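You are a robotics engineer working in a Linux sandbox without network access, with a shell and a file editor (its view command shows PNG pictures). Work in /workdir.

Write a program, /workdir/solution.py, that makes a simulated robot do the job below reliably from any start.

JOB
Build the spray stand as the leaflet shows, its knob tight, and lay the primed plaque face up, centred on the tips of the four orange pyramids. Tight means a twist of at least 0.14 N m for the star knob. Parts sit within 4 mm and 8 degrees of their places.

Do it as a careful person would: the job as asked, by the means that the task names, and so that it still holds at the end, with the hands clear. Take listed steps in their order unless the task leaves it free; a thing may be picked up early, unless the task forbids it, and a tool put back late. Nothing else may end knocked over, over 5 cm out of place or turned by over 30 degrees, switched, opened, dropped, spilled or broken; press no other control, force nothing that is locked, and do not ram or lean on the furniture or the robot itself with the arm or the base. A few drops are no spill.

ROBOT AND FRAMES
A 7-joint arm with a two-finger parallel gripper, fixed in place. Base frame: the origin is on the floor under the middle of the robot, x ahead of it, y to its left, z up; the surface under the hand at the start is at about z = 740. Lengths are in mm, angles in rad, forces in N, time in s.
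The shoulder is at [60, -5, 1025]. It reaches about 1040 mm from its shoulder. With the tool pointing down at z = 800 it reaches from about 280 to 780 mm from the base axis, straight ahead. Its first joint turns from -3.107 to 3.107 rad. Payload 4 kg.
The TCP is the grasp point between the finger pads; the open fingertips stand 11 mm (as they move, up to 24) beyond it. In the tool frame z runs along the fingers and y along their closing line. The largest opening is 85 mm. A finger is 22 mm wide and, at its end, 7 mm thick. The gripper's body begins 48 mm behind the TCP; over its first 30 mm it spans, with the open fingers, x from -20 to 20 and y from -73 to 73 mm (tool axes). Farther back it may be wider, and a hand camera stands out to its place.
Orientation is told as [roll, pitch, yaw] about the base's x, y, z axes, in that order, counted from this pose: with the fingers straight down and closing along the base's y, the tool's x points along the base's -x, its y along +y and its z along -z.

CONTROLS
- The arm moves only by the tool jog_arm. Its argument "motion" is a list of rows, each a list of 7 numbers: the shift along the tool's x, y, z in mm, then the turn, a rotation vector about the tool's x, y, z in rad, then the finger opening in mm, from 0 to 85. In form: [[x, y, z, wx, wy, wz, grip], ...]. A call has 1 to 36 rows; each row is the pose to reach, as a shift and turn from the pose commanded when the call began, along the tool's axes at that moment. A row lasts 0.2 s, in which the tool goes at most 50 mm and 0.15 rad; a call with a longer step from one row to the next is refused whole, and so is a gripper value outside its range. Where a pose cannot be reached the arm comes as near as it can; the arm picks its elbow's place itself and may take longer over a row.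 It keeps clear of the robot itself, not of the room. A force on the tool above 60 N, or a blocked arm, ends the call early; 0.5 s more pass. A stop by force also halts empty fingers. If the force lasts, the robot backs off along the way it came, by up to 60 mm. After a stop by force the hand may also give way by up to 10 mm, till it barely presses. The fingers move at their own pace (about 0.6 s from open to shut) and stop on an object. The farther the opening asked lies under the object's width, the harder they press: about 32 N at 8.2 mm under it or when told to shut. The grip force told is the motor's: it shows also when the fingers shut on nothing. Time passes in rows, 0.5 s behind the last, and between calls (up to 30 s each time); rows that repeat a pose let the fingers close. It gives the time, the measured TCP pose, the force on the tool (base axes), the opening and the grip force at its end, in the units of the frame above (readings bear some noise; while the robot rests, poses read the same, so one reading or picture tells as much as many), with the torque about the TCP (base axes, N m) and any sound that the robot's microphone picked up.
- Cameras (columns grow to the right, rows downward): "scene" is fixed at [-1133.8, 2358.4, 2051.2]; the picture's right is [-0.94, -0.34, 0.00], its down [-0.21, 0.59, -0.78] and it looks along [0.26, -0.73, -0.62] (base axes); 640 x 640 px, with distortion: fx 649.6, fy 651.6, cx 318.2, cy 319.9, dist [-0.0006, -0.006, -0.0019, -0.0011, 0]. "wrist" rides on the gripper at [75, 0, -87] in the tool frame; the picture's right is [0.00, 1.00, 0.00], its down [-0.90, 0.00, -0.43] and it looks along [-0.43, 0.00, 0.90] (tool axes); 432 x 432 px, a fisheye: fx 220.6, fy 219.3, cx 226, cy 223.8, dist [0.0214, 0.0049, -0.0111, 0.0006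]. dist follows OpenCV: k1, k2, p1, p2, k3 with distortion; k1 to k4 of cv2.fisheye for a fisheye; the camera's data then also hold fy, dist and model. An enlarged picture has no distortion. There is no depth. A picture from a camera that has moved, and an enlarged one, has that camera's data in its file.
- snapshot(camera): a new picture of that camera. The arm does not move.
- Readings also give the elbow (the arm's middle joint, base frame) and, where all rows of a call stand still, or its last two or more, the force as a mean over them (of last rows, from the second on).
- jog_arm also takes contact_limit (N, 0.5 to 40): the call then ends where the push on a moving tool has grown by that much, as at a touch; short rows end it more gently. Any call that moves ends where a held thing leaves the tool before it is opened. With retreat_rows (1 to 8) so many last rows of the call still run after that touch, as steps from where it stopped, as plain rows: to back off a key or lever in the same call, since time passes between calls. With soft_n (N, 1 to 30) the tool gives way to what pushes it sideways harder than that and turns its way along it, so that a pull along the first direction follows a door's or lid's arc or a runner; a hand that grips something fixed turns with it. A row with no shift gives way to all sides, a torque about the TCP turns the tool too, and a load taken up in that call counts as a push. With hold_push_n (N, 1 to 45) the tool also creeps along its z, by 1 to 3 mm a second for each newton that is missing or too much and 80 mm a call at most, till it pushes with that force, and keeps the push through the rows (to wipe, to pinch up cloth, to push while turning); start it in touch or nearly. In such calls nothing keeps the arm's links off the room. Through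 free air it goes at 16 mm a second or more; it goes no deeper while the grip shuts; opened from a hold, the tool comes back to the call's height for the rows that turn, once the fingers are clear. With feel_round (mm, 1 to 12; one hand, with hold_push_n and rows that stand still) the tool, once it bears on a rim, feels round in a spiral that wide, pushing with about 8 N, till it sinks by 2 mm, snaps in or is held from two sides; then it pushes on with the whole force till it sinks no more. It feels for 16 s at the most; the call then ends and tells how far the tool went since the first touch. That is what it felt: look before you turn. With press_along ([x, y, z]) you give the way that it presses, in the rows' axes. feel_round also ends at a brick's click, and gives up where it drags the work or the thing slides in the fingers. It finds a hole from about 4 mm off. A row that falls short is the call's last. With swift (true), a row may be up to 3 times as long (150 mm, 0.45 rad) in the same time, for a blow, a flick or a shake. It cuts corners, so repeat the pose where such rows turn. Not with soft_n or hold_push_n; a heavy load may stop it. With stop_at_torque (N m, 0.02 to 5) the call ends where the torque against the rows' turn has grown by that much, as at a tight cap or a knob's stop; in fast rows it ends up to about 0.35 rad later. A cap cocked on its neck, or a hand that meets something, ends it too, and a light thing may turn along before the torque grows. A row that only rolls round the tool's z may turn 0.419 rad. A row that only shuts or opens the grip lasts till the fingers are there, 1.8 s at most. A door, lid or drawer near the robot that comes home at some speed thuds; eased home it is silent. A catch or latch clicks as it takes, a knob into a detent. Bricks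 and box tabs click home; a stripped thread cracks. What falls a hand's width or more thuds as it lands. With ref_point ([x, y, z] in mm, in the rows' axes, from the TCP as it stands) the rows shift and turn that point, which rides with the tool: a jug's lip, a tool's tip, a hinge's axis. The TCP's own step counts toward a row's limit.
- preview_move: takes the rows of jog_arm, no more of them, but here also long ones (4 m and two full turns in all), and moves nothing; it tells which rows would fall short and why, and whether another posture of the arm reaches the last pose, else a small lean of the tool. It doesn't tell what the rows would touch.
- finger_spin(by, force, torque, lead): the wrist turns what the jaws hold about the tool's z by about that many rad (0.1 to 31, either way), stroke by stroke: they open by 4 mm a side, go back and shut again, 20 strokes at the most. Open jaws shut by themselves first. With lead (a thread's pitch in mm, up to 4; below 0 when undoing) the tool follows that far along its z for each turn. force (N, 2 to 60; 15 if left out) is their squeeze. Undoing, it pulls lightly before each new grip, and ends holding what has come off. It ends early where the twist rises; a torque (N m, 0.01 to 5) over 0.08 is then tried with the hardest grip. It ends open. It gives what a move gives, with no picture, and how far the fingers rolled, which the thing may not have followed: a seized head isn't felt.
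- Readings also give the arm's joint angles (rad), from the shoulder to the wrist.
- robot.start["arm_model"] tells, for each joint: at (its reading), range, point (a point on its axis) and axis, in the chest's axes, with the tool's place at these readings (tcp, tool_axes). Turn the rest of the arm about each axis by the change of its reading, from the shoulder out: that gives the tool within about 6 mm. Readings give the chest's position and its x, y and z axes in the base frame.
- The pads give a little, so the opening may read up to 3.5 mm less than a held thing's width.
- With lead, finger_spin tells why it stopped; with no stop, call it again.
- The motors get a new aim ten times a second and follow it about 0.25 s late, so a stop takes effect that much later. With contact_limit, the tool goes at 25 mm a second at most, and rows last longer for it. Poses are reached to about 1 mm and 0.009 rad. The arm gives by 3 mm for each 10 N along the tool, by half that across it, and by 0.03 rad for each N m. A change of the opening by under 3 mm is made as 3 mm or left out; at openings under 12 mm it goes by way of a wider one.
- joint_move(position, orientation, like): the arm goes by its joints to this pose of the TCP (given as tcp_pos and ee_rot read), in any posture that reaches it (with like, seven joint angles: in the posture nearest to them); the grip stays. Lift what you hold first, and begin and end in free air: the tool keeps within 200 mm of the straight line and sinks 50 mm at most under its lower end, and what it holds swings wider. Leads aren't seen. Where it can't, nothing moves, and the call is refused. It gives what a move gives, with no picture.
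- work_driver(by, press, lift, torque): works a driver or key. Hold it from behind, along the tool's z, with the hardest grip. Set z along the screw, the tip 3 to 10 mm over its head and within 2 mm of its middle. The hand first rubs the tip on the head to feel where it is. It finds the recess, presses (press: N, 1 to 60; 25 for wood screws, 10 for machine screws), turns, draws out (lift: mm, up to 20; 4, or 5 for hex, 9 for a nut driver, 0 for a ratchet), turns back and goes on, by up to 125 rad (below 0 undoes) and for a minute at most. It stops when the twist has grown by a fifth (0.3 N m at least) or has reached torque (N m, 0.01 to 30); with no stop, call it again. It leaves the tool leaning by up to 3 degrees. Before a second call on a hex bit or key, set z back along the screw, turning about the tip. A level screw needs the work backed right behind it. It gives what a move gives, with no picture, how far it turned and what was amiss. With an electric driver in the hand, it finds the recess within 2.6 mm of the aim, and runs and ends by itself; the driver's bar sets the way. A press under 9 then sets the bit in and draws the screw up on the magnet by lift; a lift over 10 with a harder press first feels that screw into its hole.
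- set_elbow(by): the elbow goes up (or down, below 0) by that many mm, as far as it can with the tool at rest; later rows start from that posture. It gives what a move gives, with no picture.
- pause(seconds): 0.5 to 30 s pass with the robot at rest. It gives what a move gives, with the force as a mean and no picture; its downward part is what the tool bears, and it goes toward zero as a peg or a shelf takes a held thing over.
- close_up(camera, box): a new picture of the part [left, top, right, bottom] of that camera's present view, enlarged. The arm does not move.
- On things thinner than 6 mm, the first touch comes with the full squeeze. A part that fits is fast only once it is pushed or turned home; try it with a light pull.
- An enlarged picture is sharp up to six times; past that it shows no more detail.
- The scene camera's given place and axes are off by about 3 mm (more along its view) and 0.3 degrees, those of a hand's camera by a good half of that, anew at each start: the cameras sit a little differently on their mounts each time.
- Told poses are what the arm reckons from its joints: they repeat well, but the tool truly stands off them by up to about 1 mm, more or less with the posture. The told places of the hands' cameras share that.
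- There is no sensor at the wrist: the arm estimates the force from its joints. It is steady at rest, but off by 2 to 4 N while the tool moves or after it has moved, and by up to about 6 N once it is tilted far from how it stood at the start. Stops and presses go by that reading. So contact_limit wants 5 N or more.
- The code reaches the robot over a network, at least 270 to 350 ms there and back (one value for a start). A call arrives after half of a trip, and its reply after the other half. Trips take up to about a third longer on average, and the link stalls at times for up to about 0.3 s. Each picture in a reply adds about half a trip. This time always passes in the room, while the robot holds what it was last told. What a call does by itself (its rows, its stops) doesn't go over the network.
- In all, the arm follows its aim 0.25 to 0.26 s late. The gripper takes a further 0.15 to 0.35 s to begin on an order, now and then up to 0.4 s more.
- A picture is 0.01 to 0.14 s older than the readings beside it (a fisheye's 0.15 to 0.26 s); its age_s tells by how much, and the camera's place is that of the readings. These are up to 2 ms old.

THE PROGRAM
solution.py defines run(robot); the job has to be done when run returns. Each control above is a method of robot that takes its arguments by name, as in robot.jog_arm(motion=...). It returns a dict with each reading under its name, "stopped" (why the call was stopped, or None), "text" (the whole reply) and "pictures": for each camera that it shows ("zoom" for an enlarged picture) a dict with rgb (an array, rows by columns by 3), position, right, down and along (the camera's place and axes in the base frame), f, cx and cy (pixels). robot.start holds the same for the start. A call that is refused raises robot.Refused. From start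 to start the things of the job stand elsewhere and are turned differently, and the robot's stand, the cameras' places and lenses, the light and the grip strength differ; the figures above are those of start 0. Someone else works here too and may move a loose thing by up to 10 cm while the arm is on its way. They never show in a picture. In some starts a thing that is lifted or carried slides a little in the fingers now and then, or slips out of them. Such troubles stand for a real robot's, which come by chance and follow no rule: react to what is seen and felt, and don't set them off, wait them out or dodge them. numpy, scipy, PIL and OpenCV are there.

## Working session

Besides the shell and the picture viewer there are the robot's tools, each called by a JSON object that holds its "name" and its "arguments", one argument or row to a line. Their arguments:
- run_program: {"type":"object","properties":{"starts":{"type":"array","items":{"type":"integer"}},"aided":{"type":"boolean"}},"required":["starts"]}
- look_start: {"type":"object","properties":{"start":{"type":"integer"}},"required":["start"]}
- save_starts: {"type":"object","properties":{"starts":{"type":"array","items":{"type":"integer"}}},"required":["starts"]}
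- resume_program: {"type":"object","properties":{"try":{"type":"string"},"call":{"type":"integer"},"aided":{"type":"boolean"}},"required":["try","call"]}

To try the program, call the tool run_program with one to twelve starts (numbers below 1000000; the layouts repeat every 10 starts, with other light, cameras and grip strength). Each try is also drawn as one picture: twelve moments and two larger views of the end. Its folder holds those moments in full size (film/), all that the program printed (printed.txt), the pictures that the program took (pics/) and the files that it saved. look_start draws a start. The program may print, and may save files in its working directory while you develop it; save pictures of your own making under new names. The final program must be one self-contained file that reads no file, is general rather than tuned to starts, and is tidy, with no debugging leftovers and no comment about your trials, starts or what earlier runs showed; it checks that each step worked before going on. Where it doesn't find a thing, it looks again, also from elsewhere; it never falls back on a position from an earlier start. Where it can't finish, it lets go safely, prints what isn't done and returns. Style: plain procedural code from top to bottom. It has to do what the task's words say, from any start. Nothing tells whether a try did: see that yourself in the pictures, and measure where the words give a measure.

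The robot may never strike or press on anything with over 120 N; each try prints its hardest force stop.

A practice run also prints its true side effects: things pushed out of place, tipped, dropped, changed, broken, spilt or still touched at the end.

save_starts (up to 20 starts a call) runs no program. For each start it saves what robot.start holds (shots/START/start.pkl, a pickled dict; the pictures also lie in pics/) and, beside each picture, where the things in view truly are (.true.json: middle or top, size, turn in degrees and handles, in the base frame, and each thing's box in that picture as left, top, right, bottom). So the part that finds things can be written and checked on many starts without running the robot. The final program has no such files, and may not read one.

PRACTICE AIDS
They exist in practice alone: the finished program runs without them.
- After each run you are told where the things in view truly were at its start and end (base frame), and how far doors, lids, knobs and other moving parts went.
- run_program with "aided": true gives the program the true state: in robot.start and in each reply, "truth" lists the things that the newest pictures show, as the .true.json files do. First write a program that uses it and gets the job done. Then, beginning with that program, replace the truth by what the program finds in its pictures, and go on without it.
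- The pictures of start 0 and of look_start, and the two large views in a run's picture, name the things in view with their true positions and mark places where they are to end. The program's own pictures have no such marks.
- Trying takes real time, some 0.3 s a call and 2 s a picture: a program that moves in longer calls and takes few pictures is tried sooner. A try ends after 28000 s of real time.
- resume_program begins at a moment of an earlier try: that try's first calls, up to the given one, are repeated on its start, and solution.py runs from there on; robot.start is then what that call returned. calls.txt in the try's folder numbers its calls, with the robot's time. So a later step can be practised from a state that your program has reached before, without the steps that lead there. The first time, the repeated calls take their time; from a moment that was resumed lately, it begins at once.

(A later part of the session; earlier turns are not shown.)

```bash
cd /workdir; ls runs/057_start1145 | head -30; for s in 1145 1153 74; do echo == $s; f=$(find runs/057_start$s -name log.txt); grep -n -A32 "STEP screw_on_knob" $f | cut -c1-260; done
```

```text
calls.txt
film
film.png
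log.txt
pics
printed.txt
solution.py
state_lay_plaque_329.pkl
state_screw_on_knob_172.pkl
state_screw_on_knob_218.pkl
state_set_pyramids_245.pkl
state_slip_over_post_116.pkl
state_slip_over_post_146.pkl
state_slip_over_post_69.pkl
v001_locate_knob.jpg
v001_locate_knob.pkl
v002_locate_column.jpg
v002_locate_column.pkl
v003_locate_column.jpg
v003_locate_column.pkl
v004_locate_plaque.jpg
v004_locate_plaque.pkl
v005_locate_pyramid.jpg
v005_locate_pyramid.pkl
v006_locate_pyramid.jpg
v006_locate_pyramid.pkl
v007_locate_foot.jpg
v007_locate_foot.pkl
v008_locate_pyramid.jpg
v008_locate_pyramid.pkl
== 1145
101:  337 ==== STEP screw_on_knob [] after call 172
102-  337 plan knob [523.5 -431.7 744.7 | yaw -6.9 tilt 33.1] cost inf 0.1s
103-  337 ==== STEP park ['knob'] after call 172
104-  337 plan knob [523.5 -431.7 744.7 | yaw -6.9 tilt 33.1] cost 2.61 lean 15 w 34.5 49.5 49.5 goal [386.8 -421.7 738.8 | yaw -15.0 tilt 0.0] 0.7s
105-  352   jog 1 None {'contact_limit': 8} err [-1.7 -0.3 -1.7] F [-1.1, 0.2, -1.1] gap 48.8 None
106-  352 v027_near_knob share 0.82 [523.5 -431.5 745.0 | yaw -126.4 tilt 33.1] d [0.  0.2 0. ] rot [-0.  -0.   0.5] n 1 
107-  354   jog 2 None {'contact_limit': 8} err [-2.1 -0.1 -2.1] F [1.7, -0.6, -0.7] gap 48.8 None
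108-  355   jog 2 None {'contact_limit': 8} err [-1.9 -0.  -1.8] F [-1.0, -1.3, 0.9] gap 48.8 None
109-  356   jog 2 None {'contact_limit': 8} err [-1.6  0.2 -1.7] F [-1.2, -1.1, 0.3] gap 48.8 None
110-  358   jog 2 0 {} err [-1.6 -0.2 -1.4] F [-1.6, -1.9, 0.1] gap 34.8 None
111-  368 v028_hold_knob share 0.81 [385.2 -421.8 763.5 | yaw -15.1 tilt 0.6] d [ 0.2  0.1 -0.2] rot [ 0.4 -0.2  0.2] n 1 gap 34.8
112-  369   jog 2 None {'contact_limit': 6} err [-1.6  0.5 -1.5] F [-0.2, -0.1, -0.4] gap 34.8 None
113-  370   jog 1 None {'contact_limit': 6} err [-1.8  0.3 -0.7] F [-0.9, -1.5, -0.6] gap 34.8 None
114-  372   jog 1 None {'contact_limit': 6} err [-1.8  0.1  0.4] F [-0.1, 0.3, 1.9] gap 34.8 None
115-  373   jog 2 49.5 {} err [-1.8 -0.  -0.8] F [0.4, -1.2, -0.1] gap 49.6 None
116-  380 v029_locate_knob share 0.85 [386.6 -422.2 739.9 | yaw -15.7 tilt 0.0] d [-0.1 -0.3  0. ] rot [-0.4 -0.3 -0.6] n 2 1s
117-  380 plan knob [386.6 -422.2 739.9 | yaw -15.7 tilt 0.0] cost 0.00 lean 0 w 33 48 48 goal [626.9 -1.0 846.0 | yaw -90.0 tilt 0.0] 0.1s
118-  388   jog 1 None {'contact_limit': 8} err [-2.   0.5 -1.2] F [-0.1, 0.0, 2.1] gap 49.6 None
119-  388 v030_near_knob share 0.77 [386.5 -422.5 739.9 | yaw -16.0 tilt 0.0] d [-0.1 -0.3 -0. ] rot [-0.   0.  -0.3] n 1 
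120-  390   jog 2 None {'contact_limit': 8} err [-2.   0.1 -0.8] F [0.3, -0.7, 0.6] gap 49.6 None
121-  391   jog 2 None {'contact_limit': 8} err [-1.9  0.4 -0.6] F [0.5, -0.3, 0.6] gap 49.6 None
122-  392   jog 2 None {'contact_limit': 8} err [-1.9  0.2 -1.2] F [1.4, -0.2, 1.5] gap 49.6 None
123-  395   jog 2 0 {} err [-2.1  0.4 -0.8] F [1.4, -0.4, 1.0] gap 35.6 None
124-  405 v031_hold_knob share 0.81 [626.6 -2.4 874.2 | yaw -90.1 tilt 0.6] d [-0.  -0.5 -0.2] rot [-0.4  0.3 -0.2] n 1 gap 35.6
125-  405 v032_near_stand share 0.76 [626.3 -0.3 754.0 | yaw -90.1 tilt 0.0] d [-0.6  0.7  0. ] rot [ 0.  -0.  -0.1] n 1 
126-  407   jog 1 None {'contact_limit': 6} err [ 0.1 -0.8 -1.1] F [1.5, -1.6, 0.0] gap 35.6 None
127-  408   jog 1 None {'contact_limit': 6} err [-0.7 -1.2 -1.2] F [0.6, -2.9, 1.1] gap 35.6 None
128-  409   jog 1 None {'contact_limit': 6} err [-0.3 -1.  -1.3] F [-0.1, -2.2, -0.4] gap 35.6 None
129-  410   jog 1 None {'contact_limit': 6} err [ 0.5 -1.2 -0.4] F [0.0, -2.5, 2.1] gap 35.6 None
130-  410 call 210 spin {'by': 25, 'force': 15, 'torque': 0.25, 'lead': 1.25} [626.5, -0.4, 882.6] 53.6 None ['fingers rolled: 14.486']
131-  474 call 211 spin {'by': 25, 'force': 15, 'torque': 0.25, 'lead': 1.25} [627.6, -0.6, 883.0] 53.2 None ['fingers rolled: 12.392']
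132-  534 call 212 spin {'by': 25, 'force': 15, 'torque': 0.25, 'lead': 1.25} [627.5, -0.2, 888.3] 0.0 the grip shut on nothing ['fingers rolled: 10.542']
133-  609   jog 2 48 {} err [-0.3  0.2 -0.2] F [1.8, 0.4, 0.9] gap 48.4 None
--
136:  617 ==== STEP screw_on_knob [] after call 218
137-  617 plan knob [626.9 -1.0 846.8 | yaw -29.7 tilt 0.0] cost 0.00 lean 0 w 33 48 48 goal [626.9 -1.0 846.8 | yaw 90.3 tilt 0.0] 0.1s
138-  627   jog 1 None {'contact_limit': 8} err [-0.  -0.2 -0.5] F [0.2, -0.3, -1.2] gap 48.4 None
139-  627 v034_near_knob share 0.79 [626.8 -0.6 846.8 | yaw 90.3 tilt 0.0] d [-0.1  0.4 -0. ] rot [ 0. -0. -0.] n 1 
140-  629   jog 2 None {'contact_limit': 8} err [-0.  -0.5 -0. ] F [0.0, -1.0, -0.2] gap 48.4 None
141-  630   jog 2 None {'contact_limit': 8} err [-0.  -0.9  0.1] F [1.8, -1.5, 0.2] gap 48.4 None
142-  632   jog 2 None {'contact_limit': 8} err [-0.  -0.1  0.1] F [0.3, -1.1, -0.1] gap 48.4 None
143-  633   jog 2 0 {} err [-0.1  0.   0.4] F [-0.3, -1.2, 0.1] gap 35.6 None
144-  633 call 227 spin {'by': 25, 'force': 15, 'torque': 0.25, 'lead': 1.25} [626.8, 0.1, 876.0] 52.8 the twist at the wrist rose to the torque asked for ['fingers rolled: 0.017']
145-  647   jog 2 48 {} err [0. 0. 0.] F [0.5, 0.1, 1.0] gap 48.0 None
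146-  654 v035_locate_knob share 0.84 [626.5 -0.6 846.6 | yaw 91.4 tilt 0.0] d [-0.3 -0.7 -0.7] rot [-0.1  0.1  6.8] n 2 1s
147-  662 v036_locate_blue_arm share 0.91 [626.5 -0.2 813.5 | yaw -45.0 tilt 0.0] d [-0.4  0.8 -0.5] rot [-0. -0.  0.] n 4 2s
148-  673 v037_locate_white_arm share 0.81 [625.7 -0.7 814.3 | yaw -135.2 tilt 0.0] d [-1.2  0.2  0.3] rot [ 0.  -0.   0.1] n 4 3s
149-  673 ==== STEP set_pyramids [] after call 245
150-  673 plan pyramid [747.2 -163.1 753.7 | yaw 21.3 tilt 0.0] cost 0.91 lean 0 w 30 45 45 goal [683.1 -56.7 828.5 | yaw 30.0 tilt 0.0] 0.1s
151-  688   jog 1 None {'contact_limit': 8} err [ 0.2  0.4 -0.6] F [0.4, -1.2, 0.0] gap 44.8 None
152-  688 v038_near_pyramid share 0.85 [746.6 -163.1 753.8 | yaw 21.3 tilt 0.0] d [-0.6 -0.  -0. ] rot [-0.   0.  -0.1] n 1 
153-  690   jog 2 None {'contact_limit': 8} err [ 0.2  0.5 -0.4] F [-0.8, -0.8, -1.8] gap 44.8 None
154-  692   jog 2 None {'contact_limit': 8} err [0.7 0.2 0.1] F [-0.6, 0.3, -0.5] gap 44.8 None
155-  693   jog 2 None {'contact_limit': 8} err [ 0.7  0.7 -0.1] F [-1.0, -1.4, -3.3] gap 44.8 None
156-  695   jog 2 0 {} err [0.5 0.4 0.7] F [-0.3, 0.5, 0.9] gap 29.6 None
157-  700 v039_hold_pyramid share 0.81 [683.0 -56.5 854.0 | yaw 29.4 tilt 1.2] d [-0.3 -0.2 -0.5] rot [-0.5  0.9 -0.7] n 1 gap 29.6
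158-  700 v040_near_stand share 0.84 [626.6 -0.8 754.0 | yaw -90.3 tilt 0.0] d [-0.3  0.2 -0. ] rot [-0.   0.  -0.3] n 1 
159-  703   jog 2 None {'contact_limit': 6} err [ 0.2  0.  -0.2] F [-1.2, -1.0, -2.1] gap 29.6 None
160-  704   jog 1 None {'contact_limit': 6} err [ 0.1 -0.1 -0.4] F [-0.3, -1.5, -1.5] gap 29.6 None
161-  705   jog 1 None {'contact_limit': 6} err [0.3 0.5 0.4] F [0.7, -0.6, -1.0] gap 29.6 None
162-  706   jog 2 45 {} err [ 0.2  0.1 -1. ] F [0.0, 0.6, -0.7] gap 45.2 None
163-  715 v041_locate_pyramid share 0.90 [682.8 -56.7 828.7 | yaw 30.3 tilt 0.0] d [ 0.2 -0.4 -0.7] rot [ 0.3 -0.   0.4] n 2 1s
164-  715 plan pyramid [758.4 -23.1 753.7 | yaw 29.5 tilt 0.0] cost 2.51 lean 0 w 31 46 46 goal [682.5 55.6 829.3 | yaw -90.0 tilt 0.0] 0.1s
165-  722   jog 1 None {'contact_limit': 8} err [ 0.   0.1 -0.7] F [0.6, -0.6, 0.0] gap 45.2 None
166-  722 v042_near_pyramid share 0.86 [758.5 -22.9 753.8 | yaw -90.5 tilt 0.0] d [0.1 0.2 0. ] rot [-0.   0.   0.1] n 1 
167-  724   jog 2 None {'contact_limit': 8} err [-0.1 -0.2 -0.3] F [1.1, -0.1, -0.2] gap 45.2 None
168-  726   jog 2 None {'contact_limit': 8} err [ 0.4  0.2 -0.4] F [0.2, -1.5, -1.2] gap 45.2 None
== 1153
97:  319 ==== STEP screw_on_knob [] after call 168
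98-  319 plan knob [456.0 -334.1 745.5 | yaw 8.0 tilt 24.5] cost inf 0.7s
99-  319 ==== STEP park ['knob'] after call 168
100-  319 plan knob [456.0 -334.1 745.5 | yaw 8.0 tilt 24.5] cost 2.64 lean 15 w 33 48 48 goal [387.0 -431.0 741.3 | yaw 74.9 tilt 0.0] 0.3s
101-  339   jog 1 None {'contact_limit': 8} err [-0.1  0.2  0.6] F [0.1, 0.7, 3.2] gap 49.7 None
102-  339 v026_near_knob share 0.79 [456.5 -333.4 746.0 | yaw 8.3 tilt 24.5] d [ 0.4  0.7 -0. ] rot [-0.  -0.   0.3] n 1 
103-  342   jog 2 None {'contact_limit': 8} err [-0.1  0.1  0.9] F [-1.3, 0.5, 1.8] gap 49.7 None
104-  343   jog 2 None {'contact_limit': 8} err [ 0.3 -0.1  0.9] F [0.2, 1.2, 1.7] gap 49.7 None
105-  344   jog 2 None {'contact_limit': 8} err [-0.   0.3  0.7] F [-0.5, 0.6, 1.6] gap 49.7 None
106-  347   jog 2 0 {} err [-0.1  0.2  1.1] F [-0.4, 0.6, 1.4] gap 36.0 None
107-  353 v027_hold_knob share 0.78 [387.0 -430.3 768.2 | yaw 72.9 tilt 1.5] d [0.4 0.9 0.2] rot [ 0.5  1.  -2. ] n 1 gap 36.0
108-  355   jog 2 None {'contact_limit': 6} err [-0.5 -0.5  0.6] F [-0.4, 0.5, 2.4] gap 36.0 None
109-  356   jog 1 None {'contact_limit': 6} err [-0.2 -0.5  0.7] F [-0.5, 0.5, 3.3] gap 36.0 None
110-  358   jog 1 None {'contact_limit': 6} err [-0.1 -0.1  1.8] F [-1.3, 0.7, 5.2] gap 36.0 None
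111-  359   jog 2 48 {} err [ 0.2 -0.2  0.9] F [-0.8, 0.1, 3.2] gap 47.5 None
112-  367 v028_locate_knob share 0.82 [386.6 -430.3 742.2 | yaw 76.8 tilt 0.0] d [-0.5  0.2 -0.2] rot [-0.1 -0.2  2.1] n 2 1s
113-  367 plan knob [386.6 -430.3 742.2 | yaw 76.8 tilt 0.0] cost 0.00 lean 0 w 33 48 48 goal [628.0 -49.9 847.9 | yaw 49.8 tilt 0.0] 0.1s
114-  373   jog 1 None {'contact_limit': 8} err [-0.1 -0.9  0.8] F [-0.8, 0.2, 1.8] gap 47.5 None
115-  373 v029_near_knob share 0.82 [387.3 -430.6 742.2 | yaw -103.5 tilt 0.0] d [ 0.7 -0.3 -0. ] rot [-0.   0.  -0.2] n 1 
116-  375   jog 2 None {'contact_limit': 8} err [-0.2  0.1  0.1] F [-0.3, 0.5, 2.3] gap 47.5 None
117-  377   jog 2 None {'contact_limit': 8} err [-0.3 -0.2  0.5] F [-1.1, 0.3, 2.2] gap 47.5 None
118-  378   jog 2 None {'contact_limit': 8} err [0.1 0.1 1.1] F [-1.2, -0.1, 2.2] gap 47.5 None
119-  380   jog 2 0 {} err [ 0.5 -0.1  0.6] F [-1.1, 0.7, 2.4] gap 35.5 None
120-  390 v030_hold_knob share 0.76 [628.0 -50.6 877.9 | yaw 50.3 tilt 0.4] d [-0.1 -0.2 -0.1] rot [ 0.3 -0.2  0.3] n 1 gap 35.5
121-  390 v031_near_stand share 0.82 [626.5 -50.3 755.9 | yaw -90.3 tilt 0.0] d [-1.5 -0.4  0. ] rot [ 0.   0.  -0.1] n 1 
122-  393   jog 1 None {'contact_limit': 6} err [-0.3 -0.4  0.8] F [-0.9, 1.0, 2.2] gap 35.5 None
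123-  394   jog 1 None {'contact_limit': 6} err [-0.5  0.2  0.5] F [-1.2, 1.0, 2.6] gap 35.5 None
124-  395   jog 1 None {'contact_limit': 6} err [-0.2 -0.1  1.2] F [-1.3, 1.3, 3.0] gap 35.5 None
125-  396   jog 1 None {'contact_limit': 6} err [0.5 0.8 2.5] F [-1.1, 0.7, 3.2] gap 35.5 stopped in row 1: the force on the tool changed by as much as was aske
126-  397   jog 1 None {'contact_limit': 6} err [0.7 1.  1.3] F [0.9, 2.3, 5.0] gap 35.5 None
127-  397 call 207 spin {'by': 25, 'force': 15, 'torque': 0.25, 'lead': 1.25} [626.9, -48.6, 885.0] 53.5 None ['fingers rolled: 16.93']
128-  464 call 208 spin {'by': 25, 'force': 15, 'torque': 0.25, 'lead': 1.25} [626.6, -48.8, 884.3] 53.3 None ['fingers rolled: 12.392']
129-  525 call 209 spin {'by': 25, 'force': 15, 'torque': 0.25, 'lead': 1.25} [627.1, -48.9, 883.8] 52.8 the twist at the wrist rose to the torque asked for ['fingers rolled: 8.308']
--
133:  590 ==== STEP screw_on_knob [] after call 215
134-  590 plan knob [628.0 -49.9 850.5 | yaw -68.9 tilt 0.0] cost 0.30 lean 0 w 34.5 49.5 49.5 goal [628.0 -49.9 850.5 | yaw 51.1 tilt 0.0] 0.1s
135-  604   jog 1 None {'contact_limit': 8} err [ 0.2  0.3 -0.4] F [-0.4, 0.1, 2.7] gap 50.9 None
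136-  604 v033_near_knob share 0.77 [627.4 -49.5 850.5 | yaw 50.6 tilt 0.0] d [-0.5  0.4 -0. ] rot [ 0.  -0.  -0.5] n 1 
137-  606   jog 2 None {'contact_limit': 8} err [ 0.5  0.2 -0.3] F [-1.0, -0.2, 2.8] gap 50.9 None
138-  608   jog 2 None {'contact_limit': 8} err [-0.   0.9 -0.4] F [0.3, 1.5, 2.1] gap 50.9 None
139-  609   jog 2 None {'contact_limit': 8} err [ 0.1  0.3 -0.1] F [-0.1, 1.3, 2.4] gap 50.9 None
140-  611   jog 2 0 {} err [-0.5  0.7  0.7] F [-3.1, 2.3, 4.2] gap 35.5 None
141-  611 call 224 spin {'by': 25, 'force': 15, 'torque': 0.25, 'lead': 1.25} [627.4, -49.1, 880.2] 52.8 the twist at the wrist rose to the torque asked for ['fingers rolled: 0.035']
142-  625   jog 2 49.5 {} err [0. 0. 0.] F [-1.3, 0.8, 2.3] gap 49.9 None
143-  633 v034_locate_knob share 0.80 [627.4 -50.3 849.0 | yaw 50.4 tilt 0.0] d [-0.1 -1.2 -2.6] rot [0.  0.3 6.4] n 2 1s
144-  641 v035_locate_blue_arm share 0.82 [626.8 -51.1 816.1 | yaw -45.2 tilt 0.6] d [-1.1 -1.1  0.1] rot [-0.6  0.1  0.1] n 4 3s
145-  652 v036_locate_white_arm share 0.70 [626.9 -51.1 816.5 | yaw 44.5 tilt 0.0] d [-1.  -1.2  0.6] rot [ 0.   0.  -0.1] n 4 8s
146-  652 ==== STEP set_pyramids [] after call 242
147-  652 plan pyramid [657.7 -192.1 757.0 | yaw 16.6 tilt 0.0] cost 1.23 lean 0 w 30 45 45 goal [683.2 -107.7 831.6 | yaw 29.8 tilt 0.0] 0.4s
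148-  672   jog 1 None {'contact_limit': 8} err [ 0.1 -0.3 -0.2] F [-1.1, 1.1, 1.5] gap 44.9 None
149-  672 v037_near_pyramid share 0.84 [657.5 -191.6 757.0 | yaw 16.7 tilt 0.0] d [-0.3  0.5 -0. ] rot [-0.   0.   0.1] n 1 
150-  674   jog 2 None {'contact_limit': 8} err [ 0.1 -0.2  0.1] F [-0.4, 0.4, 2.5] gap 44.9 None
151-  676   jog 2 None {'contact_limit': 8} err [-0.1  0.  -0.7] F [0.5, -0.3, 2.1] gap 44.9 None
152-  677   jog 2 None {'contact_limit': 8} err [ 0.1  0.3 -0.6] F [-0.4, 0.2, 2.1] gap 44.9 None
153-  679   jog 2 0 {} err [-0.  -0.2  0.1] F [0.1, 0.5, 2.7] gap 29.5 None
154-  684 v038_hold_pyramid share 0.78 [683.0 -108.2 856.6 | yaw 29.3 tilt 1.8] d [-0.1 -0.1 -0.9] rot [-1.6  0.5 -0.4] n 1 gap 29.5
155-  684 v039_near_stand share 0.79 [627.2 -48.6 755.9 | yaw -89.8 tilt 0.0] d [-0.8  1.3 -0. ] rot [0.  0.  0.4] n 1 
156-  687   jog 2 None {'contact_limit': 6} err [0.2 0.  0.3] F [0.3, 0.5, 2.4] gap 29.5 None
157-  688   jog 1 None {'contact_limit': 6} err [-0.6 -0.2 -0.7] F [0.8, 0.6, 2.4] gap 29.5 None
158-  689   jog 1 None {'contact_limit': 6} err [-0.3  0.2 -0.2] F [0.8, 0.5, 3.0] gap 29.5 None
159-  691   jog 2 45 {} err [-0.4  0.1 -0.1] F [0.8, 0.5, 3.1] gap 45.1 None
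160-  700 v040_locate_pyramid share 0.79 [681.2 -106.7 832.3 | yaw 30.2 tilt 0.0] d [-2.  -1.1  0.3] rot [-0.2  0.1  0.4] n 2 1s
161-  700 plan pyramid [691.4 84.0 756.6 | yaw -39.5 tilt 0.0] cost 1.90 lean 0 w 30 45 45 goal [684.0 5.0 831.5 | yaw -90.2 tilt 0.0] 0.1s
162-  711   jog 1 None {'contact_limit': 8} err [-0.1 -0.2 -0.3] F [-1.0, 0.4, 1.2] gap 45.1 None
163-  711 v041_near_pyramid share 0.84 [691.8 84.5 756.6 | yaw -39.8 tilt 0.0] d [0.4 0.5 0. ] rot [-0.  -0.  -0.2] n 1 
164-  713   jog 2 None {'contact_limit': 8} err [-0.1 -0.6  0. ] F [-2.2, -0.1, 2.0] gap 45.1 None
165-  715   jog 2 None {'contact_limit': 8} err [-0.1 -0.2  0.1] F [-1.5, 0.5, 2.3] gap 45.1 None
== 74
101:  333 ==== STEP screw_on_knob [] after call 170
102-  333 plan knob [465.3 -520.6 753.0 | yaw 4.0 tilt 57.9] cost 3.26 lean 0 w 34.5 49.5 49.5 goal [627.1 -199.1 847.5 | yaw -90.2 tilt 0.0] 0.8s
103-  344   jog 1 None {'contact_limit': 8} err [ 0.5 -0.2 -1. ] F [-2.0, -1.0, -1.2] gap 48.7 None
104-  344 v028_near_knob share 0.82 [464.6 -521.1 753.0 | yaw -56.5 tilt 57.9] d [-0.7 -0.4 -0. ] rot [ 0.  -0.  -0.5] n 1 
105-  346   jog 2 None {'contact_limit': 8} err [ 0.9 -0.1 -0.5] F [-1.9, -0.8, -0.9] gap 48.7 None
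106-  348   jog 2 None {'contact_limit': 8} err [ 0.8  0.3 -0.7] F [-1.7, 0.0, -0.5] gap 48.7 None
107-  349   jog 2 None {'contact_limit': 8} err [ 0.2  0.2 -0.5] F [-1.7, -2.1, -0.6] gap 48.7 None
108-  351   jog 2 0 {} err [ 0.3  0.  -1. ] F [-2.0, -1.8, -0.8] gap 35.7 None
109-  360 v029_hold_knob share 0.80 [627.4 -198.6 875.6 | yaw -89.6 tilt 1.5] d [-0.1 -0.2 -0.8] rot [-0.6 -1.3  0.4] n 1 gap 35.7
110-  360 v030_near_stand share 0.87 [627.5 -198.3 755.5 | yaw -90.3 tilt 0.0] d [0.5 0.8 0. ] rot [ 0.  -0.  -0.1] n 1 
111-  362   jog 1 None {'contact_limit': 6} err [0.1 0.1 0.3] F [-1.4, -0.5, -0.2] gap 35.7 None
112-  364   jog 1 None {'contact_limit': 6} err [-0.5 -0.1 -0.6] F [-0.5, -0.3, 0.2] gap 35.7 None
113-  365   jog 1 None {'contact_limit': 6} err [ 0.3  0.9 -0.1] F [-0.5, -1.2, -0.2] gap 35.7 None
114-  366   jog 1 None {'contact_limit': 6} err [0.6 0.8 5. ] F [-1.4, -1.3, -0.4] gap 35.7 stopped in row 1: the force on the tool changed by as much as was aske
115-  366 FEEL clock: 374.2 | tcp_pos: [627.1, -198.6, 884.0] | ee_rot: [0.0, -0.012, 2.346] | wrist_force: [0.0, -0.5, 0.6] | mean force: [-1.75, 0.7, 6.62] | moment: [-0.05, 0.24, -0.05] | finger_gap: 35.1 | finger_force: 24.3 | joint angles: [-0.271, 0.833,
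116-  374   jog 2 None {'hold_push_n': 8, 'feel_round': 3, 'press_along': [0.020998456534033816, -0.008997894100211033, 0.9997390173064915]} err [-1.3 -0.2 -5.4] F [0.0, -0.5, 0.6] gap 35.1 stopped in row 2: it sank and bears again, or is held from two sides; 
117-  374 call 188 spin {'by': 25, 'force': 15, 'torque': 0.25, 'lead': 1.25} [627.4, -198.8, 881.0] 52.8 None ['fingers rolled: 15.359']
118-  438 call 189 spin {'by': 25, 'force': 15, 'torque': 0.25, 'lead': 1.25} [627.3, -198.9, 879.2] 51.6 None ['fingers rolled: 12.566']
119-  499 call 190 spin {'by': 25, 'force': 15, 'torque': 0.25, 'lead': 1.25} [627.1, -198.7, 877.7] 51.6 the twist at the wrist rose to the torque asked for ['fingers rolled: 9.652']
120-  566   jog 2 49.5 {} err [0. 0. 0.] F [-0.4, -0.5, 0.5] gap 48.7 None
121-  574 v031_locate_knob share 0.84 [627.1 -199.0 847.9 | yaw -89.9 tilt 0.0] d [-0.2 -0.1 -0.4] rot [0.8 2.4 9.3] n 2 1s
122-  582 v032_locate_blue_arm share 0.89 [627.7 -198.8 815.2 | yaw -46.6 tilt 0.0] d [ 0.6  0.3 -0.3] rot [-0.  -0.  -0.1] n 4 2s
123-  592 v033_locate_white_arm share 0.82 [627.6 -198.8 814.8 | yaw 44.7 tilt 0.0] d [ 0.6  0.3 -0.6] rot [-0.  0.  0.] n 4 2s
124-  592 ==== STEP set_pyramids [] after call 208
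125-  592 plan pyramid [465.7 -228.6 752.5 | yaw -55.4 tilt 20.1] cost 1.10 lean 0 w 31 46 46 goal [682.6 -257.0 830.2 | yaw -90.2 tilt 0.0] 0.1s
126-  603   jog 1 None {'contact_limit': 8} err [ 0.2 -0.7 -0.2] F [-0.3, -1.1, 1.4] gap 45.5 None
127-  603 v034_near_pyramid share 0.86 [465.5 -228.2 752.8 | yaw -175.6 tilt 20.1] d [-0.2  0.4 -0. ] rot [ 0.   0.  -0.2] n 1 
128-  605   jog 2 None {'contact_limit': 8} err [-0.2 -0.9  0.2] F [-1.4, -2.2, -0.1] gap 45.5 None
129-  607   jog 2 None {'contact_limit': 8} err [-0.1 -1.1 -0.5] F [-0.7, -2.2, -0.7] gap 45.5 None
130-  608   jog 2 None {'contact_limit': 8} err [ 0.5 -1.1 -0.3] F [-1.2, -1.1, 1.1] gap 45.5 None
131-  610   jog 2 0 {} err [ 0.5 -1.1 -0.2] F [-1.6, -1.2, 1.3] gap 31.3 None
132-  618 v035_hold_pyramid share 0.79 [683.0 -256.6 855.8 | yaw -89.9 tilt 0.4] d [ 0.   0.1 -0.2] rot [ 0.1 -0.1  0.2] n 1 gap 31.3
133-  618 v036_near_stand share 0.86 [627.1 -198.6 755.5 | yaw -90.4 tilt 0.0] d [ 0.   0.5 -0. ] rot [ 0.   0.  -0.3] n 1 
```

```bash
cd /workdir; for f in $(find runs/04[23]_* runs/057_* -name log.txt); do echo "$f: $(grep ' spin ' $f | sed -E 's/.*\} \[([0-9.-]+), ([0-9.-]+), ([0-9.]+)\] ([0-9.]+) (.{0,30}).*/\3 (\5)/' | tr '\n' ';')"; done
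```

```text
runs/042_start60/log.txt: 881.4 (None ['fingers rolled: 14.486');880.1 (None ['fingers rolled: 12.392');878.4 (the twist at the wrist rose to);
runs/042_start61/log.txt: 879.8 (None ['fingers rolled: 14.661');877.2 (None ['fingers rolled: 12.566');875.6 (the twist at the wrist rose to);
runs/042_start62/log.txt: 879.4 (None ['fingers rolled: 14.486');876.5 (None ['fingers rolled: 12.566');874.7 (the twist at the wrist rose to);
runs/042_start63/log.txt: 882.8 (None ['fingers rolled: 14.312');880.4 (None ['fingers rolled: 12.566');878.9 (the twist at the wrist rose to);
runs/042_start64/log.txt: 882.1 (None ['fingers rolled: 14.312');880.6 (None ['fingers rolled: 12.566');879.5 (the twist at the wrist rose to);
runs/042_start65/log.txt: 882.9 (None ['fingers rolled: 14.312');882.3 (None ['fingers rolled: 12.566');880.5 (the twist at the wrist rose to);
runs/042_start66/log.txt: 878.1 (None ['fingers rolled: 15.01']);874.3 (None ['fingers rolled: 12.392');871.5 (the twist at the wrist rose to);
runs/042_start67/log.txt: 881.6 (None ['fingers rolled: 15.184');878.5 (None ['fingers rolled: 12.566');876.7 (the twist at the wrist rose to);
runs/042_start68/log.txt: 878.6 (None ['fingers rolled: 14.486');875.5 (None ['fingers rolled: 12.741');874.5 (the twist at the wrist rose to);
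runs/042_start69/log.txt: 880.1 (None ['fingers rolled: 14.486');879.5 (None ['fingers rolled: 12.566');876.7 (the twist at the wrist rose to);
runs/043_start70/log.txt: 881.7 (None ['fingers rolled: 14.486');881.3 (None ['fingers rolled: 12.392');881.0 (the twist at the wrist rose to);
runs/043_start71/log.txt: 880.4 (None ['fingers rolled: 14.661');878.6 (None ['fingers rolled: 12.566');877.7 (the twist at the wrist rose to);
runs/043_start72/log.txt: 881.5 (None ['fingers rolled: 14.486');881.1 (None ['fingers rolled: 12.566');879.5 (the twist at the wrist rose to);
runs/043_start73/log.txt: 882.9 (None ['fingers rolled: 14.312');880.8 (None ['fingers rolled: 12.566');879.9 (the twist at the wrist rose to);
runs/043_start74/log.txt: 
runs/043_start75/log.txt: 881.4 (None ['fingers rolled: 14.312');878.7 (None ['fingers rolled: 12.566');877.3 (the twist at the wrist rose to);
runs/043_start76/log.txt: 881.3 (None ['fingers rolled: 14.486');880.0 (None ['fingers rolled: 12.566');879.0 (the twist at the wrist rose to);
runs/043_start77/log.txt: 881.5 (None ['fingers rolled: 14.486');879.8 (None ['fingers rolled: 12.566');879.0 (the twist at the wrist rose to);
runs/043_start78/log.txt: 879.2 (None ['fingers rolled: 16.755');876.7 (None ['fingers rolled: 12.741');875.1 (the twist at the wrist rose to);
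runs/043_start79/log.txt: 881.0 (None ['fingers rolled: 15.359');879.6 (None ['fingers rolled: 12.566');879.7 (the twist at the wrist rose to);
runs/043_start80/log.txt: 880.1 (None ['fingers rolled: 15.01']);877.2 (None ['fingers rolled: 12.566');875.9 (the twist at the wrist rose to);
runs/043_start81/log.txt: 882.5 (None ['fingers rolled: 14.661');880.2 (None ['fingers rolled: 12.566');879.4 (the twist at the wrist rose to);
runs/057_start1010/log.txt: 880.3 (None ['fingers rolled: 14.312');877.2 (None ['fingers rolled: 12.566');874.7 (the twist at the wrist rose to);
runs/057_start1013/log.txt: 882.1 (None ['fingers rolled: 15.01']);880.6 (None ['fingers rolled: 12.566');879.3 (the twist at the wrist rose to);
runs/057_start1079/log.txt: 882.8 (None ['fingers rolled: 15.01']);881.6 (None ['fingers rolled: 12.741');880.2 (the twist at the wrist rose to);
runs/057_start1084/log.txt: 883.3 (None ['fingers rolled: 15.359');880.6 (None ['fingers rolled: 12.566');878.3 (the twist at the wrist rose to);
runs/057_start1095/log.txt: 881.7 (None ['fingers rolled: 14.486');881.0 (None ['fingers rolled: 12.392');879.5 (the twist at the wrist rose to);
runs/057_start1096/log.txt: 881.2 (None ['fingers rolled: 17.279');879.7 (None ['fingers rolled: 12.566');879.2 (the twist at the wrist rose to);
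runs/057_start1132/log.txt: 881.5 (None ['fingers rolled: 14.486');879.3 (None ['fingers rolled: 12.566');878.8 (the twist at the wrist rose to);
runs/057_start1138/log.txt: 883.4 (None ['fingers rolled: 14.137');881.4 (None ['fingers rolled: 12.741');881.0 (the twist at the wrist rose to);
runs/057_start1145/log.txt: 882.6 (None ['fingers rolled: 14.486');883.0 (None ['fingers rolled: 12.392');888.3 (the grip shut on nothing ['fin);876.0 (the twist at the wrist rose to);
runs/057_start1148/log.txt: 881.5 (None ['fingers rolled: 14.486');878.7 (None ['fingers rolled: 12.566');877.6 (the twist at the wrist rose to);
runs/057_start1153/log.txt: 885.0 (None ['fingers rolled: 16.93']);884.3 (None ['fingers rolled: 12.392');883.8 (the twist at the wrist rose to);880.2 (the twist at the wrist rose to);
runs/057_start74/log.txt: 881.0 (None ['fingers rolled: 15.359');879.2 (None ['fingers rolled: 12.566');877.7 (the twist at the wrist rose to);
```

```bash
cd /workdir; cp -r src /tmp/src_057; grep -rn "rolled" dev/*.py | head; grep -n "finger_spin" runs/057_start1145/calls.txt | cut -c1-300; sed -n 205,212p runs/057_start1145/calls.txt | cut -c1-200; ls runs/057_start1153/state_screw*; cat dev/sum.sh
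```

```text
210:210 474.1 s finger_spin
211:211 534.2 s finger_spin
212:212 607.4 s finger_spin
227:227 645.3 s finger_spin
205 405.7 s close_up
206 407.1 s jog_arm
207 408.1 s jog_arm
208 409.2 s jog_arm
209 410.2 s jog_arm
210 474.1 s finger_spin
211 534.2 s finger_spin
212 607.4 s finger_spin
runs/057_start1153/state_screw_on_knob_168.pkl
runs/057_start1153/state_screw_on_knob_215.pkl
#!/bin/bash
r=${1:-$(ls -d /workdir/runs/* | tail -1)}; date +%H:%M
grep "DROP\|SLIP\|PRINT\|FEEL\|leaning\|locate_\(blue\|white\|plaque\)\|STEP park\| plan .*tilt [1-9][0-9].* goal" $r/log.txt | grep -v "slipped in" | sed 's/ d \[.*//; s/ clock.*//; s/ after call//; s/==== STEP //; s/ w [0-9. ]* goal/ goal/' | cut -c1-${W:-150}
```

```bash
cd /workdir; cat src/c_sight.py src/d_fit.py
```

```text
# ---------------------------------------------------------------- pictures

def camera_pose(picture):
    T = np.eye(4)
    T[:3] = np.column_stack([picture[k] for k in ("right", "down", "along", "position")])
    return T


def project(view, points):
    p = apply(inverse(view["pose"]), points)
    if "dist" not in view:
        return p[..., :2] / np.maximum(p[..., 2:], 1) * view["f"] + (view["cx"], view["cy"])
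    angle = np.arctan2(length(p[..., :2]), p[..., 2])[..., None]
    bent = angle * np.polyval([*view["dist"][::-1], 1], np.minimum(angle, 1.3) ** 2)
    return unit(p[..., :2]) * bent * (view["f"], view["fy"]) + (view["cx"], view["cy"])


def hand_and_load(T):
    """The hand at T and what it holds, as (shape, pose) pairs."""
    bodies = [(hand_shape(NOW["reply"]["finger_gap"]), T)]
    if NOW["held"]:
        bodies.append((SHAPES[NOW["held"]["kind"]], T @ NOW["hold"]))
    return bodies


def bodies_of(things):
    return [(SHAPES[t["kind"]], t["pose"]) for t in things]


def view_from(reply, name):
    view = dict(reply["pictures"][name], tool=tool_pose(), hand=hand_and_load(tool_pose()))
    view["pose"] = camera_pose(view)
    view["pose"][:3, 3] = apply(view["tool"], NOW["mount"][:3, 3])
    return view


def wide_look():
    return view_from(NOW["robot"].snapshot(camera="wrist"), "wrist")


def lens_at(T):
    return dict(NOW["lens"], pose=T @ NOW["mount"])


def in_view(lens, points):
    size = lens["rgb"].shape[0]
    off = project(lens, points) - size / 2
    return (np.abs(off).max(1) < 0.48 * size) & (length(off) < 0.52 * size)


def close_look(points, margin):
    """An enlarged picture of these points with a margin (mm) round them."""
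    lens = lens_at(tool_pose())
    pixels, size = project(lens, points), lens["rgb"].shape[0]
    extra = margin * lens["f"] / length(points.mean(0) - lens["pose"][:3, 3])
    half = np.clip(np.ptp(pixels, axis=0).max() / 2 + extra, size / 12, size / 3.2)
    middle = np.clip((pixels.min(0) + pixels.max(0)) / 2, half, size - half)
    box = [int(v) for v in (*(middle - half), *(middle + half))]
    return view_from(NOW["robot"].close_up(camera="wrist", box=box), "zoom")


def looks_at(points, margin):
    """Enlarged pictures of those of the points that are in view, as many as it takes to show them sharp."""
    lens = lens_at(tool_pose())
    points = points[in_view(lens, points)]
    if len(points) < 8:
        return []
    pixels = project(lens, points)
    along = pixels[:, np.ptp(pixels, axis=0).argmax()]
    if np.ptp(along) < 160:
        return [close_look(points, margin)]
    first = along < (along.min() + along.max()) / 2
    return looks_at(points[first], margin) + looks_at(points[~first], margin)


def hidden(points, eye, bodies, grow=0.0):
    """Which points a body, grown by so much, hides from the eye."""
    found = np.zeros(len(points), bool)
    for shape, T in bodies:
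        p, e = apply(inverse(T), points), apply(inverse(T), eye)
        nearest = e + (p - e) * np.clip((p - e) @ (shape["middle"] - e) / length(p - e) ** 2, 0, 1)[:, None]
        if not (length(nearest - shape["middle"]) < shape["radius"] + grow).any():
            continue
        for planes in shape["solids"]:
            start = p @ planes[:, :3].T + planes[:, 3] - grow
            rate = (e - p) @ planes[:, :3].T
            cross = -start / np.where(np.abs(rate) < 1e-9, 1e-9, rate)
            enter = np.where(rate < -1e-9, cross, 0).max(1)
            leave = np.where(rate < -1e-9, 1, cross).min(1)
            found |= leave > enter
    return found


def share_seen(T, points, things):
    """The share of the points that the camera would see with the tool at T."""
    lens = lens_at(T)
    eye = lens["pose"][:3, 3]
    return np.mean(in_view(lens, points) & ~hidden(points, eye, hand_and_load(T), 3)
                   & ~hidden(points, eye, bodies_of(things), -2))


def two_looks(points, face, things, variant):
    """Pictures of the points from two places side by side, not edge on to a face. A variant looks from elsewhere."""
    middle, size = points.mean(0), np.ptp(points, axis=0).max()
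    heights, body = heights_to_clear(), carried_points()
    heading_now, options = to_polar(NOW["aim"])[5], []
    wanted = heading_now + (variant and np.copysign(PI / 2, -heading_now))
    leans = [(0, 0), (0, -0.25), (0, -0.5), (0, 0.3), (0, -0.8)]
    for lean in leans + [(side * x, y) for side in (1, -1) for x, y in ((0.45, 0), (0.8, 0), (0.55, -0.55))]:
        for heading in np.arange(-3, 4) * PI / 4 + 0.4 * variant % (PI / 4):
            frame = shift(*middle) @ turn(0, 0, azimuth(middle)) @ turn(*lean, 0) @ turn(0, 0, heading) @ DOWN
            for distance in 165 + 0.35 * size + np.array([0, 45, 100]):
                pair = [frame @ shift(0, side * 0.27 * distance, -distance) @ shift(*-NOW["mount"][:3, 3])
                        for side in (-1, 1)]
                cost = max(map(strain, pair)) + 2 * np.hypot(*lean) + distance / 120 + 0.2 * abs(heading - wanted)
                options.append((cost + 10 * max(0, 0.6 - abs(frame[:3, 2] @ face)), pair))
    best = (np.inf, None)
    for cost, pair in sorted(options, key=lambda o: o[0]):
        if cost < best[0] and min(headroom(heights, T, body) for T in pair) > 10:
            cost += 6 * sum(1 - share_seen(T, points, things) for T in pair)
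            best = min(best, (cost, pair), key=lambda o: o[0])
    views = []
    for T in sorted(best[1] or [], key=lambda T: apart(T, NOW["aim"])[0]):
        travel(T)
        views += looks_at(points, 24)
    return views


# ---------------------------------------------------------------- fitting edges

FREE = np.array([30, 30, 30, 1, 1, 1])
NO_TILT = np.array([30, 30, 30, 2e-4, 2e-4, 1])
SURE = 0.72  # the share of a shape's edges that is found when the fit is surely right
BIN, TURNS = 5, 8


def blur(image, sigma):
    return cv2.GaussianBlur(image.astype(np.float32), (0, 0), sigma)


def sample(image, pixels):
    return cv2.remap(image, pixels.astype(np.float32), None, cv2.INTER_LINEAR, borderMode=cv2.BORDER_REPLICATE)


def slopes(view):
    """The gradients of the picture's lightness and two hues, along its columns and rows, in units of their grain."""
    if "slopes" not in view:
        image = np.sqrt(view["rgb"] + 4.0) @ unit(np.array([[1, 1, 1], [1, 0, -1], [1, -2, 1]])).T
        image = blur(image, 0.7 if "dist" in view else 1.2)
        gx, gy = cv2.Sobel(image, -1, 1, 0) / 8, cv2.Sobel(image, -1, 0, 1) / 8
        grain = 0.012 + 1.3 * np.median(np.hypot(gx, gy), (0, 1))
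        view["slopes"] = gx / grain, gy / grain
    return view["slopes"]


def contrast(gx, gy, nx, ny):
    return np.maximum(0, length(gx * nx + gy * ny) - 0.7 * length(gx * ny - gy * nx))


def seen_edges(view, shape, T, blockers=None):
    """The edge points that show: place, pixel, the edge's normal in the picture, and weight."""
    edges, eye = moved_edges(T, shape["edges"]), view["pose"][:3, 3]
    toward = unit(eye - edges[:, :3])
    a, b = (edges[:, 6:9] * toward).sum(1), (edges[:, 9:12] * toward).sum(1)
    keep = np.where(edges[:, 12] > 0, a * b < 0, np.maximum(a, b) > 0.1)
    pixels = project(view, edges[:, :3])
    keep &= (pixels > 3).all(1) & (pixels < np.array(view["rgb"].shape[1::-1]) - 4).all(1)
    if blockers is not None:
        points = edges[keep, :3]
        keep[keep] = ~hidden(points, eye, [(shape, T)], -0.7) & ~hidden(points, eye, blockers, 0.3)
    points, along, pixels = edges[keep, :3], edges[keep, 3:6], pixels[keep]
    tangent = unit(project(view, points + 0.1 * along) - pixels)
    return points, pixels, tangent[:, ::-1] * [1, -1], length(np.cross(along, toward[keep]))


def match_edges(view, shape, T, blockers, reach):
    """For each edge point that shows: how motion shifts it, how far off (mm) the picture's edge is, and how clear."""
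    points, pixels, normals, weights = seen_edges(view, shape, T, blockers)
    if not len(points):
        return np.zeros((0, 6)), np.zeros(0), np.zeros(0), np.zeros(0)
    rates = np.stack([((project(view, points + d) - pixels) * normals).sum(1) for d in np.eye(3) * 0.1], 1) * 10
    scale = length(rates)
    span = max(2.0, reach * np.median(scale))
    steps = np.arange(-int(span) - 6, int(span) + 7)
    across = pixels[:, None] + steps[:, None] * normals[:, None]
    profile = contrast(*(sample(g, across) for g in slopes(view)), normals[:, None, :1], normals[:, None, 1:])
    left, middle, right = profile[:, 4:-6], profile[:, 5:-5], profile[:, 6:-4]
    clear = np.maximum(0, middle - np.minimum(profile[:, :-10], profile[:, 10:]) - 0.6)
    clear = clear / (clear + 1.5) * ((middle >= left) & (middle > right))
    off = steps[5:-5] + (right - left) / np.maximum(2 * (2 * middle - left - right), 1e-6)
    rows, best = np.arange(len(points)), (clear * np.exp(-(steps[5:-5] / span) ** 2)).argmax(1)
    clear = clear[rows, best]
    rates /= scale[:, None]
    levers = np.hstack([rates, np.cross(points - apply(T, shape["middle"]), rates)])
    return levers, np.where(clear > 0, off[rows, best] / scale, 0), clear, weights


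def fit(shape, T, views, things=(), loose=FREE, axes=np.eye(4), reaches=(4, 3, 2, 1.5, 1, 0.7, 0.7), prior=None):
    """Shift and turn the shape till its edges lie on those in the pictures.

    It may leave the prior pose by about `loose`, along and about `axes`. Returns the
    pose, the share of its edges that were found, and the evidence that they give.
    """
    prior = T if prior is None else prior
    stiffness = np.kron(np.eye(2), axes[:3, :3].T) / loose[:, None]
    for reach in (*reaches, None):
        found = [match_edges(v, shape, T, v["hand"] + bodies_of(things), reach or 1.0) for v in views]
        levers, off, clear, weights = (np.concatenate(column) for column in zip(*found))
        if reach is None:
            break
        middle = apply(T, shape["middle"])
        drift = np.hstack([middle - apply(prior, shape["middle"]), rotvec(T @ inverse(prior))])
        step = np.zeros(6)
        for _ in range(3):
            w = weights * clear ** 2 / (1 + ((off - levers @ step) / (0.35 * reach)) ** 2)
            step = np.linalg.solve((levers.T * w) @ levers + stiffness.T @ stiffness,
                                   levers.T @ (w * off) - stiffness.T @ stiffness @ drift)
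        T = shift(*middle + step[:3]) @ turn(*step[3:]) @ shift(*-middle) @ T
    hits = np.minimum(1, 2 * clear) * np.exp(-(off / (0.55 + shape["radius"] / 300)) ** 2)
    return T, weights @ hits / (weights.sum() + 10), weights @ (hits - 0.35)


def evidence(result):
    return result[2]


def edge_maps(view):
    """Coarse maps of the picture's edges, one for each of several directions."""
    if "maps" not in view:
        maps = []
        for a in np.arange(TURNS) * PI / TURNS:
            edge_map = contrast(*slopes(view), np.float32(np.cos(a)), np.float32(np.sin(a)))
            edge_map = np.maximum(0, edge_map - cv2.GaussianBlur(edge_map, (0, 0), 4) - 0.5)
            edge_map = cv2.dilate(edge_map / (edge_map + 1.5), np.ones((BIN, BIN)))
            maps.append(cv2.GaussianBlur(edge_map, (0, 0), 0.7 * BIN)[::BIN, ::BIN])
        view["maps"] = np.array(maps)
    return view["maps"]


def search(shape, poses, shifts, views):
    """For each pose the best of the shifts; (score, pose) pairs, best first."""
    middle, tables = apply(poses[0], shape["middle"]), []
    for view in views:
        cells = np.rint((project(view, middle + shifts) - project(view, middle)) / BIN).astype(int)
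        wide = min(np.abs(cells).max(), 40)
        padded = np.pad(edge_maps(view) - 0.15, ((0, 0), (wide, wide + 1), (wide, wide + 1)))
        windows = np.lib.stride_tricks.sliding_window_view(padded, (2 * wide + 1,) * 2, (1, 2))
        tables.append((view, windows, np.clip(cells + wide, 0, 2 * wide)))
    results = []
    for T in poses:
        scores = 0
        for view, windows, cells in tables:
            _, pixels, normals, weights = (column[::2] for column in seen_edges(view, shape, T))
            u, v = np.rint(pixels / BIN).astype(int).T
            k = np.rint(np.arctan2(normals[:, 1], normals[:, 0]) * TURNS / PI).astype(int) % TURNS
            scores = scores + np.tensordot(weights.astype(np.float32), windows[k, v, u], 1)[cells[:, 1], cells[:, 0]]
        results.append((scores.max(), shift(*shifts[scores.argmax()]) @ T))
    return sorted(results, key=lambda r: -r[0])


def alike(shape, A, B, distance, angle):
    """Whether two poses of a shape are this near to each other, its symmetry aside."""
    return (length(apply(A, shape["middle"]) - apply(B, shape["middle"])) < distance
            and min(apart(A @ twin, B)[1] for twin in shape["twins"]) < angle)


def twin_like(shape, T, model):
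    """Of the poses that look like T, the most upright one that is turned most like the model."""
    return min((T @ twin for twin in shape["twins"]), key=lambda U: 10 * tilt_of(U) + apart(U, model)[1])


def best_fit(shape, poses, shifts, views, things, count=5, **options):
    """Search, then fit the best few poses that differ from each other."""
    seeds = []
    for _, T in search(shape, poses, shifts, views)[:40 * count]:
        if len(seeds) < count and not any(alike(shape, T, S, 3.5, 10 / shape["radius"]) for S in seeds):
            seeds.append(T)
    return max((fit(shape, T, views, things, **options) for T in seeds), key=evidence)


def lattice(*axes):
    return np.stack(np.meshgrid(*axes), -1).reshape(-1, len(axes))


def heading_of(shape, T):
    x, y = T[:2, :3] @ shape["axis"]
    return np.arctan2(y, x)


def with_up(shape, up, heading, middle):
    """The pose of a shape with this direction of its own pointing up, and its long axis at this heading."""
    tipped = turn(*unit(np.cross(up, UP) + [1e-6, 0, 0]) * np.arccos(np.clip(up[2], -1, 1)))
    return shift(*middle) @ turn(0, 0, heading - heading_of(shape, tipped)) @ tipped @ shift(*-shape["middle"])


def directions(count):
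    """Unit vectors spread evenly over all directions."""
    k = np.arange(count) + 0.5
    z, around = 1 - 2 * k / count, k * PI * (3 - np.sqrt(5))
    return np.column_stack([np.sqrt(1 - z ** 2) * np.cos(around), np.sqrt(1 - z ** 2) * np.sin(around), z])


def locate(shape, guess, views, things):
    """The pose of a shape near the guess, resting on a level or not, and the share of its edges found there."""
    middle, across = apply(guess, shape["middle"]), np.arange(-24, 25, 1.5)
    if shape["large"]:
        yaws = heading_of(shape, guess) + np.add.outer([0, 180], np.arange(-9, 10, 3)).ravel() * DEG
        ups = [up for up in directions(900) if abs(up @ guess[2, :3]) > 0.8 and (shape["rests"] @ up).max() > 0.3]
        heights, between = np.arange(-9, 10, 3), 1.5 * DEG
    else:
        yaws, ups, heights, between = np.arange(0, 360, 15) * DEG, directions(260), np.arange(-24, 31, 3), 7 * DEG
    resting = [best_fit(shape, [with_up(shape, up, yaw + d, middle) for yaw in yaws for d in (0, between)],
                        lattice(across, across, heights), views, things, 6, loose=NO_TILT) for up in shape["rests"]]
    level = max(resting, key=evidence)
    best = max((fit(shape, T, views, things, reaches=(3, 2, 1.5, 1, 0.7)) for T in (level[0], guess)), key=evidence)
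    if max(best[1], level[1]) < SURE:
        ups = [up for up in ups if np.argmax([apply(twin, up) @ [0.5, 0.2, 0.8] for twin in shape["twins"]]) == 0]
        poses = [with_up(shape, up, yaw, middle) for up in ups for yaw in yaws]
        tipped = best_fit(shape, poses, lattice(across, across, np.arange(-24, 37, 3)), views, things, 12)
        best = max(best, tipped, key=evidence)
    T, share, _ = level if evidence(level) > evidence(best) - 0.06 * abs(evidence(best)) else best
    return twin_like(shape, T, guess), share
```

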